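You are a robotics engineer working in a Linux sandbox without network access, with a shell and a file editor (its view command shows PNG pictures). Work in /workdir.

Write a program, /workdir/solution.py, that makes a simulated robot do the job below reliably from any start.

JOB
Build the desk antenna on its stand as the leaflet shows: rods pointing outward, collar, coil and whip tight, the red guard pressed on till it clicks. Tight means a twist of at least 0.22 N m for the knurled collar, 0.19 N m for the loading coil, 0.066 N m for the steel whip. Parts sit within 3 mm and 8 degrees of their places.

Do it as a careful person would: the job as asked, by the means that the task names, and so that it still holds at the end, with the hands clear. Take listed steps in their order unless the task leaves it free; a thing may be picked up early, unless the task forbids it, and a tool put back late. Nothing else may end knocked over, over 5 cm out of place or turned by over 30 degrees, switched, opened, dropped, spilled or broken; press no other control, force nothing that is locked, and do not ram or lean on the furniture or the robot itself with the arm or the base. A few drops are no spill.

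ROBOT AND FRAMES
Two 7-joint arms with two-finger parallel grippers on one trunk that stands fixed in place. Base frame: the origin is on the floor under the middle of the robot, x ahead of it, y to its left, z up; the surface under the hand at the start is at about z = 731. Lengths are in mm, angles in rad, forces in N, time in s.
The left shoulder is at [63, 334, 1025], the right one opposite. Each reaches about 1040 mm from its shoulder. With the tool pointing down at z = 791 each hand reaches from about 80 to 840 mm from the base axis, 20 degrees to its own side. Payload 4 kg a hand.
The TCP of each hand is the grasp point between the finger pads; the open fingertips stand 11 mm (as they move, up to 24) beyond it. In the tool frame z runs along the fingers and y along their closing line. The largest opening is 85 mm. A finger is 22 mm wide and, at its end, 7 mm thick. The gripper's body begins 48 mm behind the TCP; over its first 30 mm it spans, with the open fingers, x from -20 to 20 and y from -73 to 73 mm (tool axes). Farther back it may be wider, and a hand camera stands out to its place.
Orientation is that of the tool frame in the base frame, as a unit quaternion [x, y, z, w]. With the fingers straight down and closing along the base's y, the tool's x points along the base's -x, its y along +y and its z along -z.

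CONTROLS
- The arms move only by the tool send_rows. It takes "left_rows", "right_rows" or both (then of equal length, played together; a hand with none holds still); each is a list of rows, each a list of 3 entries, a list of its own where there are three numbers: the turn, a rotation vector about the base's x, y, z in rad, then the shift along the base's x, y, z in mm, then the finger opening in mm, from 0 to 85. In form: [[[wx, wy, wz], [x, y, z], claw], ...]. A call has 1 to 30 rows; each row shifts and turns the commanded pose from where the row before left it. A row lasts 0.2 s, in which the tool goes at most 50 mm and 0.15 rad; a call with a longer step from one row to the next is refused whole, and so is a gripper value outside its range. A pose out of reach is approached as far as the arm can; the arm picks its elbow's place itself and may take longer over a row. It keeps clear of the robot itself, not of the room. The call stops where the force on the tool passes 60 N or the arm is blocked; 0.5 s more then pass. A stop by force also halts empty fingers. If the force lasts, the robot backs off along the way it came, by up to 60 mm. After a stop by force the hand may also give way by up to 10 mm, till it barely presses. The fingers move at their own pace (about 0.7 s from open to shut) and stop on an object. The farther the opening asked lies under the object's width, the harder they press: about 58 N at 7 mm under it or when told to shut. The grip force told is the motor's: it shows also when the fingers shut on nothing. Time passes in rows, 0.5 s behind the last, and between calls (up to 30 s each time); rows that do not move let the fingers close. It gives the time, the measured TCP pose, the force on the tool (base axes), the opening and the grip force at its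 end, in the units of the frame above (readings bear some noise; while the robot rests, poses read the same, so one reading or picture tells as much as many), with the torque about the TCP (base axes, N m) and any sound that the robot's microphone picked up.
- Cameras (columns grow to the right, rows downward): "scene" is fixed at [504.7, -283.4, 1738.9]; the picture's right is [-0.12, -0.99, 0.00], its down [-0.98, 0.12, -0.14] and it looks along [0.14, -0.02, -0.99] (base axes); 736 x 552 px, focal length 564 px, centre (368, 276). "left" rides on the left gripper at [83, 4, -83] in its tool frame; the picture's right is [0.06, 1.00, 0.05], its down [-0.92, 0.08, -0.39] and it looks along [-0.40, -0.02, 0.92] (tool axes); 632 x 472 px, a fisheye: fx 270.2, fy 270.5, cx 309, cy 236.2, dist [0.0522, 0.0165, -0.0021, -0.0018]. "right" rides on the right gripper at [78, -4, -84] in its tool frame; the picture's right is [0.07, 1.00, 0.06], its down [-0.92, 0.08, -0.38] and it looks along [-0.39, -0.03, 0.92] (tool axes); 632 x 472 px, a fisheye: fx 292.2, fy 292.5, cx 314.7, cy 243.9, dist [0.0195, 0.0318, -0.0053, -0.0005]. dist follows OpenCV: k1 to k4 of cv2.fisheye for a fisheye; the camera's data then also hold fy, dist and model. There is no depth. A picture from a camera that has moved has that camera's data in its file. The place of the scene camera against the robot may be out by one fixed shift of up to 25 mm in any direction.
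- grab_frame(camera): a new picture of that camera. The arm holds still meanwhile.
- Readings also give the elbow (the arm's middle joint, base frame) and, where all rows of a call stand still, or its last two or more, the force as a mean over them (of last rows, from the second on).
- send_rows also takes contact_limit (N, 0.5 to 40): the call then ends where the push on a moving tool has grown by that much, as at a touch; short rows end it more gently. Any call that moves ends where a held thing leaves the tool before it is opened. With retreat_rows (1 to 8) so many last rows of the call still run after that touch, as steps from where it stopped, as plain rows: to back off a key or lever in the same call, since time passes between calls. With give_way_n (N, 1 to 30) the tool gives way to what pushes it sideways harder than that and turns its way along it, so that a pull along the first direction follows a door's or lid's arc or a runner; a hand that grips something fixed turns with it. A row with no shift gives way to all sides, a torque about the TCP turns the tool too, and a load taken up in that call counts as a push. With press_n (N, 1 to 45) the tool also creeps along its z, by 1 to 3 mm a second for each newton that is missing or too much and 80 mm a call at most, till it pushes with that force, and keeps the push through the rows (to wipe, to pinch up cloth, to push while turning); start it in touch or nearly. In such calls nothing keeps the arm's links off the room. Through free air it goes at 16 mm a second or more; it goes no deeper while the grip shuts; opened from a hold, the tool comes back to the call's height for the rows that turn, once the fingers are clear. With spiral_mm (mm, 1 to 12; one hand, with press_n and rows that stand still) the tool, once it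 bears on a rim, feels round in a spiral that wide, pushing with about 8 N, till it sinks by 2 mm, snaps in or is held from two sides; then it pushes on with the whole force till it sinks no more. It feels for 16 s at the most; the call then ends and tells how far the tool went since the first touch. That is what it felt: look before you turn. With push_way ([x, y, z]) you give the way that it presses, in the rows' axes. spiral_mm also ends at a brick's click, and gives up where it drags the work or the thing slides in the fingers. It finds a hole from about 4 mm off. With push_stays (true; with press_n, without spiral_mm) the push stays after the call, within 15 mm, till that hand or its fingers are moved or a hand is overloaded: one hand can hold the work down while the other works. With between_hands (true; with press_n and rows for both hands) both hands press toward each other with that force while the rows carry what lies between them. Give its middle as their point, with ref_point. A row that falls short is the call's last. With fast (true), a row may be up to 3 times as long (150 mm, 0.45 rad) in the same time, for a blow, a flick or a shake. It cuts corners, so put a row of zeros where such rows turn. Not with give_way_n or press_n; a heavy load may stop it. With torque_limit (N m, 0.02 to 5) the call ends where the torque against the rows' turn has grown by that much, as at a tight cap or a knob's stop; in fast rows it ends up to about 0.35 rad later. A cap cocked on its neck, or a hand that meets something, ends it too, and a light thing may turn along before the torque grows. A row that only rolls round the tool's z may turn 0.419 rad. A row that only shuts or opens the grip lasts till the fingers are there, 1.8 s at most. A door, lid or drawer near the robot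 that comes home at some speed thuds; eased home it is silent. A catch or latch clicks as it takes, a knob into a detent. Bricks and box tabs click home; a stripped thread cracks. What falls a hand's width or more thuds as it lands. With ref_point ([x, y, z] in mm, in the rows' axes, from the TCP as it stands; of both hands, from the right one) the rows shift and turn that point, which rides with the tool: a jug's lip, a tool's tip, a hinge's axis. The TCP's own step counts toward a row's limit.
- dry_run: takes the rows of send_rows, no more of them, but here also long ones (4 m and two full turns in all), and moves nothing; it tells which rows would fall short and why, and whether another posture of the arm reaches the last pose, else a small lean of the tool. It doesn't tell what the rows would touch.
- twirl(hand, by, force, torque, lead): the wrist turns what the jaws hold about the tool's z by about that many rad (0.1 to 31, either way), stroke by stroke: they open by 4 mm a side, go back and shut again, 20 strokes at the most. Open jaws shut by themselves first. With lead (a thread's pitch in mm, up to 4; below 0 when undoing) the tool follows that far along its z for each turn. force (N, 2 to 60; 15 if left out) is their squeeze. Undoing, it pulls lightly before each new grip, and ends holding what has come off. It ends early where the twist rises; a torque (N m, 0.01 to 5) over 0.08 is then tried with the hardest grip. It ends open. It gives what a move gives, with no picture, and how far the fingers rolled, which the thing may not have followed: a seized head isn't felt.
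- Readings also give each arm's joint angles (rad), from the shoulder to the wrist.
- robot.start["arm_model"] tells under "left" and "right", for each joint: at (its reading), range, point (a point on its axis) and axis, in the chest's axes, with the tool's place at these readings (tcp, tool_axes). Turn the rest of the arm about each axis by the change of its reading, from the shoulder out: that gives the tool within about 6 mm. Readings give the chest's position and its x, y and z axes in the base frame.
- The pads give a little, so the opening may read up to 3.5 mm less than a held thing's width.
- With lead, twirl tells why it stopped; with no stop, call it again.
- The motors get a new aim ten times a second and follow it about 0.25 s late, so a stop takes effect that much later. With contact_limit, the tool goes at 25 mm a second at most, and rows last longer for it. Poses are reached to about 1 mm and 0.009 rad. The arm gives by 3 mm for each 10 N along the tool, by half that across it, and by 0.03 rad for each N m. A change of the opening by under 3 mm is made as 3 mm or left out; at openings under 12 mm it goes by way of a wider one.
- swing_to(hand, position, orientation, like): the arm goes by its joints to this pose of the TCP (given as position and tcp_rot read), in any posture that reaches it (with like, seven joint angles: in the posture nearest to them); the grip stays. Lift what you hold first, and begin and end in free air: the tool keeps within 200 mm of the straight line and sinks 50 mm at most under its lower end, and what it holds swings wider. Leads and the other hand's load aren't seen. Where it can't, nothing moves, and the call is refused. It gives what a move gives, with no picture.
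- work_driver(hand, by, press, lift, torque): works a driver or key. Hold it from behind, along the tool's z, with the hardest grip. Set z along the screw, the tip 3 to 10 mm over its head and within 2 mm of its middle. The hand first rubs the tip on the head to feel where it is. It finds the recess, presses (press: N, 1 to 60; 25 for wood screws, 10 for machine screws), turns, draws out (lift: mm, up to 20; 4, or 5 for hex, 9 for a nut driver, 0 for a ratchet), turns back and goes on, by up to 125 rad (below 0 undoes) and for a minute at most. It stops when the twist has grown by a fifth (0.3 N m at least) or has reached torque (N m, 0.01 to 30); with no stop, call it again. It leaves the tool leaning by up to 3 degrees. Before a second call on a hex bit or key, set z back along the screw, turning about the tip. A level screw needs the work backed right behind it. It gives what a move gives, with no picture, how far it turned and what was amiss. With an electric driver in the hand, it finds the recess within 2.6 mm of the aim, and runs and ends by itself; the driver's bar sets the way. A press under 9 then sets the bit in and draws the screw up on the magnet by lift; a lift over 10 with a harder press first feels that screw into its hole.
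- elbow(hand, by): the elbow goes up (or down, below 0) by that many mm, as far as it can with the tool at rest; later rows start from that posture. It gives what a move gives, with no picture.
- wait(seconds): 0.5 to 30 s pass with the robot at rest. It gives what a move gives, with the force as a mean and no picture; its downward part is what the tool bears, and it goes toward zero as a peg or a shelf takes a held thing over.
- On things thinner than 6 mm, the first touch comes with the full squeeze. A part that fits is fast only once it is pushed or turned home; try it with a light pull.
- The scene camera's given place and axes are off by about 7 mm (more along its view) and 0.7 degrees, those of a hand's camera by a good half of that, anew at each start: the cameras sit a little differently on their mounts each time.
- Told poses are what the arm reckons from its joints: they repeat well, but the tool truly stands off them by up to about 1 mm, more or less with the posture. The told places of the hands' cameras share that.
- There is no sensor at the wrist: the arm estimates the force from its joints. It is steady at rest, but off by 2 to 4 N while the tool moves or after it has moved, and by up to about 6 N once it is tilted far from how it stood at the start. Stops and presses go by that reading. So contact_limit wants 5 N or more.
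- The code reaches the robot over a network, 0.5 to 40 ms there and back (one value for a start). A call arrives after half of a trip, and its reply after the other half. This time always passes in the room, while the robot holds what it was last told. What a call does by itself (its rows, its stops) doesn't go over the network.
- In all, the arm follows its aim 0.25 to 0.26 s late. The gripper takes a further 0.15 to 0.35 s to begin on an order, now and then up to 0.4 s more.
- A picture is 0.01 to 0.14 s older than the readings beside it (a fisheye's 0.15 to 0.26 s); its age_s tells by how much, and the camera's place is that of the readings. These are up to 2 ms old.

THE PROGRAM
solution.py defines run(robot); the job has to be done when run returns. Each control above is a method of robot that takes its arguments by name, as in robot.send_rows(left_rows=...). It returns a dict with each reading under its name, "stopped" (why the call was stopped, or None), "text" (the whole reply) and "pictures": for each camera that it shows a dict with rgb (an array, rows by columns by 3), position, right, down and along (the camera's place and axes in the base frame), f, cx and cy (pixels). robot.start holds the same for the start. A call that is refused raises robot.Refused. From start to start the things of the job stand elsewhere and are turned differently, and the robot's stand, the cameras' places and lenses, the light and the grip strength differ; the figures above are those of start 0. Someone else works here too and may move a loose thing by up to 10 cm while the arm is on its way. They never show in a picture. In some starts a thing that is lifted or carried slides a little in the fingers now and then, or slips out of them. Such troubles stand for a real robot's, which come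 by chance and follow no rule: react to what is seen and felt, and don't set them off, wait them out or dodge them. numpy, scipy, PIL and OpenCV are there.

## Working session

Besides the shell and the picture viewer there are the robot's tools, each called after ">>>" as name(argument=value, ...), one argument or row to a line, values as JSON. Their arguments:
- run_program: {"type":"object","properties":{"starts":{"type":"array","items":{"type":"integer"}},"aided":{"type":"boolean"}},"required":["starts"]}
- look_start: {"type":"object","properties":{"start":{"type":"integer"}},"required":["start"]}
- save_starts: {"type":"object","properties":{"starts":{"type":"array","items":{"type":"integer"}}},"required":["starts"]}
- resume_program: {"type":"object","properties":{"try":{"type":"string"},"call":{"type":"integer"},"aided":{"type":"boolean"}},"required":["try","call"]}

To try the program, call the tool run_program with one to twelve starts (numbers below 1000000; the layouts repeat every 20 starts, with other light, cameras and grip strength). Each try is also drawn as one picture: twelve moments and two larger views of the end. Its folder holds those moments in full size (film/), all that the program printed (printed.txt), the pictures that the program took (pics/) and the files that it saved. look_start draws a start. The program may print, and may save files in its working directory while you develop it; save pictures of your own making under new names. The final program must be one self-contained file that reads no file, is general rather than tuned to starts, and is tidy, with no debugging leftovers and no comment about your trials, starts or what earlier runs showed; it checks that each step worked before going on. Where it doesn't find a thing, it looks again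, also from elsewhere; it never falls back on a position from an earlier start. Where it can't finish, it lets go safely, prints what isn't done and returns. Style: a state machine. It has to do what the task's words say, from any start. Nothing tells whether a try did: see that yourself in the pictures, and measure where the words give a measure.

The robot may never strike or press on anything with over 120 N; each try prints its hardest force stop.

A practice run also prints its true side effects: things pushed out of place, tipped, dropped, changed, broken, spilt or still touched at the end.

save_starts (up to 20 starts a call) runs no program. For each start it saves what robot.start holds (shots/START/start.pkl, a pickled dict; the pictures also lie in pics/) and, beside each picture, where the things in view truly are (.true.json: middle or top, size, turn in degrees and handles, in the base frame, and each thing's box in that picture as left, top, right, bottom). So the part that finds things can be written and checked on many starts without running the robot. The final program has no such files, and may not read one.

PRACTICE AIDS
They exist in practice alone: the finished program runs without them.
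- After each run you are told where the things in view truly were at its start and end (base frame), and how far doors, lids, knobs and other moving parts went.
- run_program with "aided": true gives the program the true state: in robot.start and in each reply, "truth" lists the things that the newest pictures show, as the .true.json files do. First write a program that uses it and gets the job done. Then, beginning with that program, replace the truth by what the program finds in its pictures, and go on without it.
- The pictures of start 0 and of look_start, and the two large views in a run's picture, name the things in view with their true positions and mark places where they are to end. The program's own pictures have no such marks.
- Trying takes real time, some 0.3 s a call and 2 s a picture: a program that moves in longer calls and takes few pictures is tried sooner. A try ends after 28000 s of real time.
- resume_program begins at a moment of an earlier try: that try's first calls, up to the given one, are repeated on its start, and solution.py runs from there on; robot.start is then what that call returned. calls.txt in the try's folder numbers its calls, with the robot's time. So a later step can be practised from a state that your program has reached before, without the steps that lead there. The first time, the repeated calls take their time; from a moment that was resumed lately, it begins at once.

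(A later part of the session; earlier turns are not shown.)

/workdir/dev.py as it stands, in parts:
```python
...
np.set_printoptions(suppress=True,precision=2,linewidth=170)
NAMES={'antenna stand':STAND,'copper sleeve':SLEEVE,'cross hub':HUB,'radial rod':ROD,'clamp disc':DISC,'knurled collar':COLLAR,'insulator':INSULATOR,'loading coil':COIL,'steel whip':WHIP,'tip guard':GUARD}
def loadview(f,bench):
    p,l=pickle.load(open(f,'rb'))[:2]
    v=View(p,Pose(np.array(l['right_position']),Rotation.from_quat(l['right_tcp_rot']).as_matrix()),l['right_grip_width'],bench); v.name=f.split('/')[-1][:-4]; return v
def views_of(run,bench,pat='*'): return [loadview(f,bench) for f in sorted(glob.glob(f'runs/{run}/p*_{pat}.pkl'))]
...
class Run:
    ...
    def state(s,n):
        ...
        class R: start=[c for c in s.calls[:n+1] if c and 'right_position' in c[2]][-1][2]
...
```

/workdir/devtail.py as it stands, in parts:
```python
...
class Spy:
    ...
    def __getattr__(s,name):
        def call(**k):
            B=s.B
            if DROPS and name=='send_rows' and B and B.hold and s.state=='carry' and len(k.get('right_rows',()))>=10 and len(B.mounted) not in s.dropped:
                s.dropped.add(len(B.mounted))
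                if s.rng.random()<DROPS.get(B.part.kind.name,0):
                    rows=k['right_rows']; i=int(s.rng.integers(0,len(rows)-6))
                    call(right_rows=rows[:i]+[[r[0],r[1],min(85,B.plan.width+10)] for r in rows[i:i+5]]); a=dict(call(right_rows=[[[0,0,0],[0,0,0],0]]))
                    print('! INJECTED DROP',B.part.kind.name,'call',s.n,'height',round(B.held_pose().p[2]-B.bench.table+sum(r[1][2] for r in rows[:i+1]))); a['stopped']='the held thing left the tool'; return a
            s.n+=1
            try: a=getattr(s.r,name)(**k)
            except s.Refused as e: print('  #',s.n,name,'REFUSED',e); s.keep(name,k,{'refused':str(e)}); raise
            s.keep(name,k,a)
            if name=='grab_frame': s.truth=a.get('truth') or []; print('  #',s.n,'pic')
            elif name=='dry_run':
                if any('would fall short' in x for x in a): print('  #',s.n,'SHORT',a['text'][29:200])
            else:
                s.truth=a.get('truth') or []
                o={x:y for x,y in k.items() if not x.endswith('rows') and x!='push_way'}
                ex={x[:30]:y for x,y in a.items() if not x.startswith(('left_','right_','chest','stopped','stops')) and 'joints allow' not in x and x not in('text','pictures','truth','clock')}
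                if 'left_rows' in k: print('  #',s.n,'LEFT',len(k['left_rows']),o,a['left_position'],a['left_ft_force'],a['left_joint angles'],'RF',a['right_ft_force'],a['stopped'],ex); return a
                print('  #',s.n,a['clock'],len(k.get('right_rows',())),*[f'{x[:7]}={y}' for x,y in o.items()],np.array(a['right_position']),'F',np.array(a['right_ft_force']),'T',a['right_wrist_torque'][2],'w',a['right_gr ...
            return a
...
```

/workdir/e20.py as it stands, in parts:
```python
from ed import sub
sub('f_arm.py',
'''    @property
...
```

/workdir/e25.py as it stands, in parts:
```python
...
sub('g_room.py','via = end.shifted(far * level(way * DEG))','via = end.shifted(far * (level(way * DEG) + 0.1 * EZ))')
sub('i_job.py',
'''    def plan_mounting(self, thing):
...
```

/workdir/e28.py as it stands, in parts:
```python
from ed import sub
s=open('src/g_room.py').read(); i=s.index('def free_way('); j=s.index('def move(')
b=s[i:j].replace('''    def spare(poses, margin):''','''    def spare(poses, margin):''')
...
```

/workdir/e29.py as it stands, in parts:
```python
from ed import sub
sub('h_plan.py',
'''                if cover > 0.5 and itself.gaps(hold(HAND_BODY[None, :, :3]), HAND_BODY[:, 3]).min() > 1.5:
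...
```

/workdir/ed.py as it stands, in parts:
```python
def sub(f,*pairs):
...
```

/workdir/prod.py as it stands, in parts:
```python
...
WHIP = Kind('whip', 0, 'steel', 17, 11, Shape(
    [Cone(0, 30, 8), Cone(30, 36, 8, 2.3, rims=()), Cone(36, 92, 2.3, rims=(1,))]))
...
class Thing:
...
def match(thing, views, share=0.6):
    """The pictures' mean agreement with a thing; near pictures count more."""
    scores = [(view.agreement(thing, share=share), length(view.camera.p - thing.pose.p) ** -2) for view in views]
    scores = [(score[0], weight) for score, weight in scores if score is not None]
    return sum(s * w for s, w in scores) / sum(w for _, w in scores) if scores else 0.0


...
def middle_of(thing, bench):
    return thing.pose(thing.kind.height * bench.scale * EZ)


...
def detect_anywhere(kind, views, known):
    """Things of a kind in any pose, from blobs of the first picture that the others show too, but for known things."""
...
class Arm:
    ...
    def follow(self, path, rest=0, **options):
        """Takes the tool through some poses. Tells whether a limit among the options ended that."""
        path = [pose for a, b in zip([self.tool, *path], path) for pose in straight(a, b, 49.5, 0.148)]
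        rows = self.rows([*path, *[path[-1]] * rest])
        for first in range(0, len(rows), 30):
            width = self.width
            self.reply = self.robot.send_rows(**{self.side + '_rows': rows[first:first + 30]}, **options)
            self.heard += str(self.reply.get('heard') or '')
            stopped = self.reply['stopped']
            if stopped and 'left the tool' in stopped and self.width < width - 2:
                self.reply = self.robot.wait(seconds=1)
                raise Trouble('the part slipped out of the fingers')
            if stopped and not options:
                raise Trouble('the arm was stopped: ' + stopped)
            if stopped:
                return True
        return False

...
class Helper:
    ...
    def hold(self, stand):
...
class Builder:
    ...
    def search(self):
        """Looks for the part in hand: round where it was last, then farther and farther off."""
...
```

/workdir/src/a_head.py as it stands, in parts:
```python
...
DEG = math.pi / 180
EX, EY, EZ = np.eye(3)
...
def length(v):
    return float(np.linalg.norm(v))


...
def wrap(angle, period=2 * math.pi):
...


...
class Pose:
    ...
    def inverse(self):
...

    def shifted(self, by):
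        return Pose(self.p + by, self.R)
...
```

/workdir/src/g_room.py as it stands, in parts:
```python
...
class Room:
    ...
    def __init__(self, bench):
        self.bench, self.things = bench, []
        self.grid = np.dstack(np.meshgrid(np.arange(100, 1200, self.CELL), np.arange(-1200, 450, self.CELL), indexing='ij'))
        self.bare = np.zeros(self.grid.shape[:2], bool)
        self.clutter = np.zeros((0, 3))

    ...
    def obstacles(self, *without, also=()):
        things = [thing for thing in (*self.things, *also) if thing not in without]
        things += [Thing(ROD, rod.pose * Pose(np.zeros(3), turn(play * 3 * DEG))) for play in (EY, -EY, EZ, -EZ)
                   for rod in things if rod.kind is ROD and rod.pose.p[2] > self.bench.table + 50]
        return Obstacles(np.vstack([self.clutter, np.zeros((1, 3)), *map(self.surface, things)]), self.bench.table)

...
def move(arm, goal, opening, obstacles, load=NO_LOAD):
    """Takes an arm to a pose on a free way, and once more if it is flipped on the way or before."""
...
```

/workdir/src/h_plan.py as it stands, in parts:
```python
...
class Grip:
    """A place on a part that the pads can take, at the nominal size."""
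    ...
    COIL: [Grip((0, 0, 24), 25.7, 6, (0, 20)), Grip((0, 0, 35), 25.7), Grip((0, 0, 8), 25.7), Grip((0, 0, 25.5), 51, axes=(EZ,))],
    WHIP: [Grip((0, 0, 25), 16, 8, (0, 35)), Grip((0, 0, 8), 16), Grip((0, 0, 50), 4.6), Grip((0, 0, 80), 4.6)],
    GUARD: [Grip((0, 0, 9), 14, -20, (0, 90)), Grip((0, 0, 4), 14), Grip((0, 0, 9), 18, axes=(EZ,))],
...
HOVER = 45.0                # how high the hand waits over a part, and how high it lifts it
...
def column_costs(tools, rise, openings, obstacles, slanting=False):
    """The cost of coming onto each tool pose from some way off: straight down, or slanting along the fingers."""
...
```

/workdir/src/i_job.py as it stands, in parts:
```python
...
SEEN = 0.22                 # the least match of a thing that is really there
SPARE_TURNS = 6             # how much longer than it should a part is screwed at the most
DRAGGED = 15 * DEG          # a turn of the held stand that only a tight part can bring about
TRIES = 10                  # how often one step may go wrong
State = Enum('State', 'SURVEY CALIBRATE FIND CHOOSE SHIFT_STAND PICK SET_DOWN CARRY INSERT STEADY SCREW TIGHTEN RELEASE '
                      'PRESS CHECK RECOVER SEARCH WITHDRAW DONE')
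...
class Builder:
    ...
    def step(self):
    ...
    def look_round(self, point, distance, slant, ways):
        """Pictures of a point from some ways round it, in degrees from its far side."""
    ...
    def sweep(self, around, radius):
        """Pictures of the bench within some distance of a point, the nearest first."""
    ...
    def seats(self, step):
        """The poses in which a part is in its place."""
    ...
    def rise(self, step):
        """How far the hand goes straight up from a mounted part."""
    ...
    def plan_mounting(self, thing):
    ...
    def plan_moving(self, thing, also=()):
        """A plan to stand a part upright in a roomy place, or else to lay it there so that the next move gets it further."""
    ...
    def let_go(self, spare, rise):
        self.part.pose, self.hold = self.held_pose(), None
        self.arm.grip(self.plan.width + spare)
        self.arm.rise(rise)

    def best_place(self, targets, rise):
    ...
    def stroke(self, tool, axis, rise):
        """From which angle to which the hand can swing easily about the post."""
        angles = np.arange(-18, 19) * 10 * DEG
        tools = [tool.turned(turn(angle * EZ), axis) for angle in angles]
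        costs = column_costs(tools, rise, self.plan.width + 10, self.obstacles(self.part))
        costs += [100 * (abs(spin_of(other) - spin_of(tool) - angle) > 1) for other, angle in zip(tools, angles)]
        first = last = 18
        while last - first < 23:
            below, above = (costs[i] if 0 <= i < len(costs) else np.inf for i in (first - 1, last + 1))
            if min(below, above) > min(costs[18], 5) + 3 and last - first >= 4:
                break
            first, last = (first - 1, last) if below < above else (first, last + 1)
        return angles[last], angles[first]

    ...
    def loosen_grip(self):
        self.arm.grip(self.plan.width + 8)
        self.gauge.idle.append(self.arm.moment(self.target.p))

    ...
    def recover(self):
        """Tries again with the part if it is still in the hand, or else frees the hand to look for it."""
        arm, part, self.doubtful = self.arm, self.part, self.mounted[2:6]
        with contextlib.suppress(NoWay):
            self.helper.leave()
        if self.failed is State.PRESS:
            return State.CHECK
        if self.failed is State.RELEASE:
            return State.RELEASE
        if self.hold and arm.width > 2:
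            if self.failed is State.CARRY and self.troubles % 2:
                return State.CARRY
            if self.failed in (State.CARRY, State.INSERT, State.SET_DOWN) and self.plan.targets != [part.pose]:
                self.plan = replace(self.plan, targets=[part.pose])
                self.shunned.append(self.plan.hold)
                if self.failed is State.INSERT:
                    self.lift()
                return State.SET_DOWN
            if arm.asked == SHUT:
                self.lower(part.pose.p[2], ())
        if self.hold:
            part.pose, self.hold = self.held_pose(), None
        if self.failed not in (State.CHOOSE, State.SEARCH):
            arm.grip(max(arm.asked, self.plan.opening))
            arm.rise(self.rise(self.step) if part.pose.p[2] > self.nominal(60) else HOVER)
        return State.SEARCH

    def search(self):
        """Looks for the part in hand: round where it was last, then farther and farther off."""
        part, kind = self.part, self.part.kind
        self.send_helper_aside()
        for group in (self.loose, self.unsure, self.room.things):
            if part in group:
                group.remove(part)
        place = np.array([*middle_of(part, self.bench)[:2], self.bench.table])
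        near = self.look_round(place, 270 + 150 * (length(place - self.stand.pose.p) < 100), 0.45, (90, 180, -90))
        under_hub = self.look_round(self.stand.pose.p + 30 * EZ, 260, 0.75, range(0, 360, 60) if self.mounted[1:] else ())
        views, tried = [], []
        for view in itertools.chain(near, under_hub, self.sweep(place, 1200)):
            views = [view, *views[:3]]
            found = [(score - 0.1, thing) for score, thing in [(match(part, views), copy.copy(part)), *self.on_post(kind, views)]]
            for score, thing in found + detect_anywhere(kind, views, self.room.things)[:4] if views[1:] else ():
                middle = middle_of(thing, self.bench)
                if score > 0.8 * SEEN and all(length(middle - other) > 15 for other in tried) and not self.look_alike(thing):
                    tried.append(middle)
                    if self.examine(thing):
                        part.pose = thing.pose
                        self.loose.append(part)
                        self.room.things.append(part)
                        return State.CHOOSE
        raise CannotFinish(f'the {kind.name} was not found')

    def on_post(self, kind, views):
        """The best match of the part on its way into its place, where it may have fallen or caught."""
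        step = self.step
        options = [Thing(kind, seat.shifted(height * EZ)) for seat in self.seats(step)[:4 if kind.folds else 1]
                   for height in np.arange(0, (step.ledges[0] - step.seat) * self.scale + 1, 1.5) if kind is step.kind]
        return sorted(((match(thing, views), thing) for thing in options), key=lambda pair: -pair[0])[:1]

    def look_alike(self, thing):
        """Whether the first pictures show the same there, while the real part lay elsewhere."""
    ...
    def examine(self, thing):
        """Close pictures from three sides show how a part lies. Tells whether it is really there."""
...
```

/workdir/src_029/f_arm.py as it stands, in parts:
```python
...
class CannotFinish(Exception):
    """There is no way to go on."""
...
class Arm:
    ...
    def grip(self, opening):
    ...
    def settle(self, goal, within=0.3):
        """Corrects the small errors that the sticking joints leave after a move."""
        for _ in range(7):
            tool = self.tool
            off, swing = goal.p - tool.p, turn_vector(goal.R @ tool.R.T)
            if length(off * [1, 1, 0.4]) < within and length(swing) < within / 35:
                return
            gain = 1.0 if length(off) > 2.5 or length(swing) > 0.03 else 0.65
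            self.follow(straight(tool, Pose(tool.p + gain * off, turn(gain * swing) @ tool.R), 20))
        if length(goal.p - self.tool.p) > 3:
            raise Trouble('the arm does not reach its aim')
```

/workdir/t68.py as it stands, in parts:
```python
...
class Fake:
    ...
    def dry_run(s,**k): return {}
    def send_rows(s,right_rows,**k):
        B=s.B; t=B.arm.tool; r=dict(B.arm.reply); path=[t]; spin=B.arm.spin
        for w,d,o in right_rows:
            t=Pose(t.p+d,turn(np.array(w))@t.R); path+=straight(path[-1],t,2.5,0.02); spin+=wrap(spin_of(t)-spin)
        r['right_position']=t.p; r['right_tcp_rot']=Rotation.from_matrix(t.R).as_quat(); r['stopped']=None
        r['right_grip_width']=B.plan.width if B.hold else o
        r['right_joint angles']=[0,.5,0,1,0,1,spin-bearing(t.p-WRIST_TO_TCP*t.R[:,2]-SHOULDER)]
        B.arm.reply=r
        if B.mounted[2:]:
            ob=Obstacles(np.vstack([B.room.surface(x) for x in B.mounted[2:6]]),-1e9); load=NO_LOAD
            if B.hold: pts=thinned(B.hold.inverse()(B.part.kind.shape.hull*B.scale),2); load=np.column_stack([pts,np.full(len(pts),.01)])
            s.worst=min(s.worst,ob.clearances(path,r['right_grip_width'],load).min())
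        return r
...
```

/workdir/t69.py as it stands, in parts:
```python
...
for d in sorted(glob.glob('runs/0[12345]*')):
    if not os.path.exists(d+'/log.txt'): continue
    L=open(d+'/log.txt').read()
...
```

```bash
cd /workdir && cat > t71.py <<'EOF'
from dev import *
import re
for d in sys.argv[1:]:
    if not os.path.exists(d+'/log.txt'): continue
    L=open(d+'/log.txt').read(); R=Run(d[5:]); out=d[5:].replace('_start','/')
    for kind,tn in (('collar','knurled collar'),('coil','loading coil'),('whip','steel whip')):
        m=re.search(rf'^> screw {kind} call (\d+)',L,re.M); e=m and re.search(rf'^> (release|recover) {kind} call (\d+)',L[m.end():],re.M)
        if not e: continue
        a,b=int(m.group(1)),int(e.group(2)); B=R.state(a); fz=0; back=0; last=None; off=0
        for c in R.calls[a:b+1]:
            T=[t for t in c[2].get('truth') or [] if t['name']==tn]
            if c[0]!='send_rows' or 'right_rows' not in c[1] or not T: continue
            if c[1]['right_rows'][0][2]>B.plan.width+4:
                fz=max(fz,abs(c[2]['right_ft_force'][2]))
                if last is not None: back=max(back,abs(wrap((T[0]['yaw']-last)*DEG))/DEG)
                tool=Pose(np.array(c[2]['right_position']),Rotation.from_quat(c[2]['right_tcp_rot']).as_matrix()); p=tool*B.hold.inverse()
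                off=max(off,length((p(B.part.kind.shape.middle*B.scale)-T[0]['centre'])[:2]))
            last=T[0]['yaw']
        out+=f' | {kind} Fz{fz:.0f} back{back:.0f} off{off:.1f}'
        if kind=='whip':
            tip=B.hold.inverse()(92*B.scale*EZ); out+=f' s{B.scale:.2f} lean{math.acos(-B.hold.R[2,2])/DEG:.0f} tip x{tip[0]:.0f} z{tip[2]:.0f}'
    print(out)
EOF
python t71.py runs/029* runs/030*
```

```text
029/100 | collar Fz2 back1 off4.3 | coil Fz3 back1 off2.3 | whip Fz2 back11 off4.1 s1.05 lean25 tip x27 z-47
029/101 | collar Fz2 back38 off5.5 | coil Fz2 back28 off4.9 | whip Fz2 back0 off4.0 s1.07 lean20 tip x23 z-52
029/103 | collar Fz2 back2 off2.2 | coil Fz2 back2 off2.4
029/107 | collar Fz3 back20 off5.9
029/109 | collar Fz2 back1 off1.6 | coil Fz2 back1 off2.0 | whip Fz2 back1 off4.1 s0.95 lean10 tip x12 z-46
029/110 | collar Fz2 back48 off5.6 | coil Fz2 back1 off2.5 | whip Fz0 back0 off0.0 s0.99 lean15 tip x-13 z-48
029/112 | collar Fz1 back1 off2.2 | coil Fz2 back1 off3.3 | whip Fz2 back1 off2.7 s0.97 lean15 tip x-14 z-47
029/113 | collar Fz3 back1 off2.8 | coil Fz2 back0 off3.5 | whip Fz3 back2 off4.6 s0.95 lean10 tip x11 z-47
029/114 | collar Fz2 back16 off4.4 | coil Fz1 back1 off2.3 | whip Fz2 back1 off3.2 s0.96 lean15 tip x-13 z-46
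029/115
029/116 | collar Fz4 back31 off6.0 | coil Fz3 back1 off3.2 | whip Fz3 back1 off3.5 s1.06 lean20 tip x22 z-51
029/117 | collar Fz2 back0 off4.4 | coil Fz2 back1 off4.5 | whip Fz3 back1 off2.6 s0.97 lean35 tip x-45 z-34
030/103 | collar Fz2 back1 off2.7 | coil Fz2 back1 off3.7 | whip Fz2 back1 off3.2 s0.95 lean10 tip x11 z-46
030/107 | collar Fz4 back1 off2.5 | coil Fz3 back22 off5.3 | whip Fz3 back0 off4.1 s0.93 lean20 tip x17 z-41
030/115 | collar Fz2 back6 off4.4 | coil Fz2 back1 off4.5 | whip Fz2 back12 off8.1 s1.02 lean25 tip x26 z-46
030/118
030/119 | collar Fz3 back61 off6.3 | coil Fz3 back1 off3.4 | whip Fz39 back170 off5.9 s1.00 lean15 tip x16 z-49
030/120 | collar Fz2 back1 off3.3 | coil Fz2 back0 off4.8 | whip Fz4 back32 off5.2 s1.05 lean25 tip x26 z-48
030/122 | collar Fz3 back1 off2.8 | coil Fz5 back1 off6.7 | whip Fz4 back6 off4.7 s0.93 lean25 tip x22 z-40
030/124 | collar Fz4 back14 off4.7 | coil Fz4 back1 off3.3 | whip Fz5 back1 off2.6 s1.01 lean35 tip x-45 z-36
030/125 | collar Fz2 back1 off2.9 | coil Fz2 back1 off3.8 | whip Fz2 back1 off5.5 s0.93 lean10 tip x11 z-44
030/126 | collar Fz2 back66 off6.9 | coil Fz1 back1 off4.7 | whip Fz2 back1 off2.2 s0.96 lean10 tip x11 z-47
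030/128 | collar Fz2 back41 off4.6 | coil Fz1 back1 off2.9 | whip Fz3 back1 off2.9 s0.92 lean35 tip x-42 z-31
030/131 | collar Fz2 back38 off4.4 | coil Fz3 back1 off3.3 | whip Fz2 back1 off6.3 s1.06 lean35 tip x-47 z-40
```

```bash
cd /workdir && cat > e30.py <<'EOF'
from ed import sub
sub('h_plan.py',"WHIP: [Grip((0, 0, 25), 16, 8, (0, 35))","WHIP: [Grip((0, 0, 25), 16, 8, (30, 35))")
sub('f_arm.py',
'''        """Corrects the small errors that the sticking joints leave after a move."""
        for _ in range(7):
''','''        """Corrects the small errors that the sticking joints leave after a move, unless the tool touches something."""
        force = self.force
        for _ in range(7):
''',
'''            if length(off * [1, 1, 0.4]) < within and length(swing) < within / 35:
                return
''','''            if length(off * [1, 1, 0.4]) < within and length(swing) < within / 35 or length(self.force - force) > 10:
                break
''')
sub('g_room.py',
"        self.bench, self.things = bench, []\n","        self.bench, self.things = bench, []\n        self.suspected = []         # where a lost part may stick up\n",
"for thing in (*self.things, *also) if","for thing in (*self.things, *self.suspected, *also) if")
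sub('i_job.py',
"DRAGGED = 15 * DEG ","CLEAR = 20                  # how much the fingers open to swing back round a part\nDRAGGED = 15 * DEG ",
"costs = column_costs(tools, rise, self.plan.width + 10, self.obstacles(self.part))","costs = column_costs(tools, rise, self.plan.width + CLEAR, self.obstacles(self.part))",
"        self.arm.grip(self.plan.width + 8)\n        self.gauge","        self.arm.grip(self.plan.width + CLEAR)\n        self.gauge",
"        self.arm.grip(self.plan.width + spare)\n","        self.arm.grip(max(self.arm.asked, self.plan.width + spare))\n",
'''        if self.failed is State.RELEASE:
            return State.RELEASE
''','''        if self.failed is State.RELEASE:
            return State.RELEASE
        if self.failed in (State.STEADY, State.SCREW, State.TIGHTEN):
            self.let_go(CLEAR, self.rise(self.step))
            part.pose = self.target.shifted(self.above * EZ)
            return State.CHOOSE
''',
('''        place = np.array([*middle_of(part, self.bench)[:2], self.bench.table])''','''    def on_post('''),
'''        seated = Thing(kind, self.seats(self.step)[0])
        self.room.suspected = [seated] if kind is self.step.kind else []
        views, tried = [], []
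        for view in self.search_views(np.array([*middle_of(part, self.bench)[:2], self.bench.table]), seated):
            views = [view, *views[:3]]
            found = [(score - 0.1, thing) for score, thing in [(match(part, views), copy.copy(part)), *self.on_post(kind, views)]]
            for score, thing in found + detect_anywhere(kind, views, self.room.things)[:4] if views[1:] else ():
                middle = middle_of(thing, self.bench)
                if score > 0.8 * SEEN and all(length(middle - other) > 15 for other in tried) and not self.look_alike(thing):
                    tried.append(middle)
                    if self.examine(thing):
                        part.pose, self.room.suspected = thing.pose, []
                        self.loose.append(part)
                        self.room.things.append(part)
                        return State.CHOOSE
        raise CannotFinish(f'the {kind.name} was not found')

    def search_views(self, place, seated):
        """Pictures round a place, of the part's seat, of the stand's foot under the hub, and of the whole bench."""
        foot = self.stand.pose.p
        by_stand = length(place - foot) < 100
        yield from self.look_round(middle_of(seated, self.bench), 200, 0.6, (110, -110) * by_stand)
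        yield from self.look_round(place, 270 + 150 * by_stand, 0.45, (90, 180, -90))
        yield from self.look_round(foot + 30 * EZ, 260, 0.75, range(0, 360, 60) if self.mounted[1:] else ())
        yield from self.sweep(place, 1200)

''')
EOF
python e30.py && ./build.sh dev && cat > t72.py <<'EOF'
from dev import *
import re
seen=set()
for d in sorted(glob.glob('runs/02[6-9]*')+glob.glob('runs/03*'))[::-1]:
    if not os.path.exists(d+'/log.txt'): continue
    k=int(d.split('start')[1])%20
    L=open(d+'/log.txt').read(); m=re.search(r'^> pick whip call (\d+)',L,re.M); s=re.search(r'^> screw whip call (\d+)',L,re.M)
    if k in seen or not s or k%2!=int(sys.argv[1]): continue
    seen.add(k); R=Run(d[5:]); B=R.state(int(m.group(1))); B.doubtful=[]; t=[x for x in B.loose if x.kind is WHIP][0]; B.part=t
    old=B.plan.cost,B.mounting; p=B.plan_mounting(t); direct=p and round(p.cost,1)
    if not p or p.cost>10:
        q=B.plan_moving(t); B.plan=q; B.hold=q.hold; t.pose=B.best_place(q.targets,HOVER); p=B.plan_mounting(t)
    if not p: print(d,'NONE'); continue
    C=R.state(int(s.group(1))); oldarc=np.array(C.arc)/DEG; C.plan=p; C.hold=p.hold; tg=C.best_place(C.seats(C.step),C.rise(C.step))
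    tip=p.hold.inverse()(92*B.scale*EZ)
    print(d[5:],f'old {old[0]:.1f} {old[1]} direct {direct} cost {p.cost:.1f} lean{math.acos(-p.hold.R[2,2])/DEG:.0f} tip {tip[0]:.0f} {tip[2]:.0f} arc',np.ptp(C.stroke(tg*p.hold,tg.p,0))/DEG//1,'was',np.ptp(oldarc)//1,flush=True)
EOF
(timeout 250 python t72.py 0 > o1.txt 2>&1 &); timeout 250 python t72.py 1 > o2.txt 2>&1; sleep 10; cat o1.txt o2.txt
```

```text
030_start128 old 7.5 True direct 9.2 cost 9.2 lean30 tip 27 -36 arc 220.0 was 80.0
030_start126 old 6.9 True direct 8.6 cost 8.6 lean30 tip 28 -39 arc 119.0 was 230.0
030_start124 old 8.0 True direct 8.8 cost 8.8 lean35 tip 35 -39 arc 150.0 was 60.0
030_start122 old 8.5 True direct 8.8 cost 8.8 lean30 tip 27 -37 arc 110.0 was 230.0
030_start120 old 8.6 True direct 8.6 cost 8.6 lean30 tip 32 -44 arc 170.0 was 190.0
029_start116 old 1.9 True direct 8.3 cost 8.3 lean30 tip -33 -45 arc 99.0 was 230.0
029_start114 old 2.7 True direct 8.6 cost 8.6 lean30 tip 28 -39 arc 210.0 was 110.0
029_start112 old 1.4 True direct 8.6 cost 8.6 lean30 tip 29 -39 arc 230.0 was 230.0
029_start110 old 1.5 True direct 8.5 cost 8.5 lean30 tip -29 -40 arc 230.0 was 230.0
027_start18 old 2.1 True direct 9.0 cost 9.0 lean30 tip 32 -43 arc 160.0 was 150.0
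030_start131 old 8.1 True direct 8.4 cost 8.4 lean30 tip -33 -45 arc 90.0 was 89.0
030_start125 old 6.8 True direct 8.8 cost 8.8 lean30 tip 27 -37 arc 200.0 was 230.0
030_start119 old 8.0 True direct 8.5 cost 8.5 lean30 tip 29 -41 arc 180.0 was 190.0
030_start115 old 8.8 True direct 8.8 cost 8.8 lean35 tip 35 -40 arc 80.0 was 200.0
030_start107 old 8.2 True direct 9.0 cost 9.0 lean30 tip 27 -36 arc 160.0 was 150.0
030_start103 old 8.1 True direct 8.9 cost 8.9 lean30 tip 28 -38 arc 210.0 was 230.0
029_start117 old 1.4 True direct 8.6 cost 8.6 lean30 tip -29 -39 arc 90.0 was 70.0
029_start113 old 0.4 True direct 8.9 cost 8.9 lean30 tip 28 -38 arc 119.0 was 230.0
029_start109 old 0.4 True direct 8.6 cost 8.6 lean30 tip -28 -38 arc 230.0 was 230.0
029_start101 old 1.9 True direct 8.6 cost 8.6 lean30 tip 33 -46 arc 189.0 was 190.0
```

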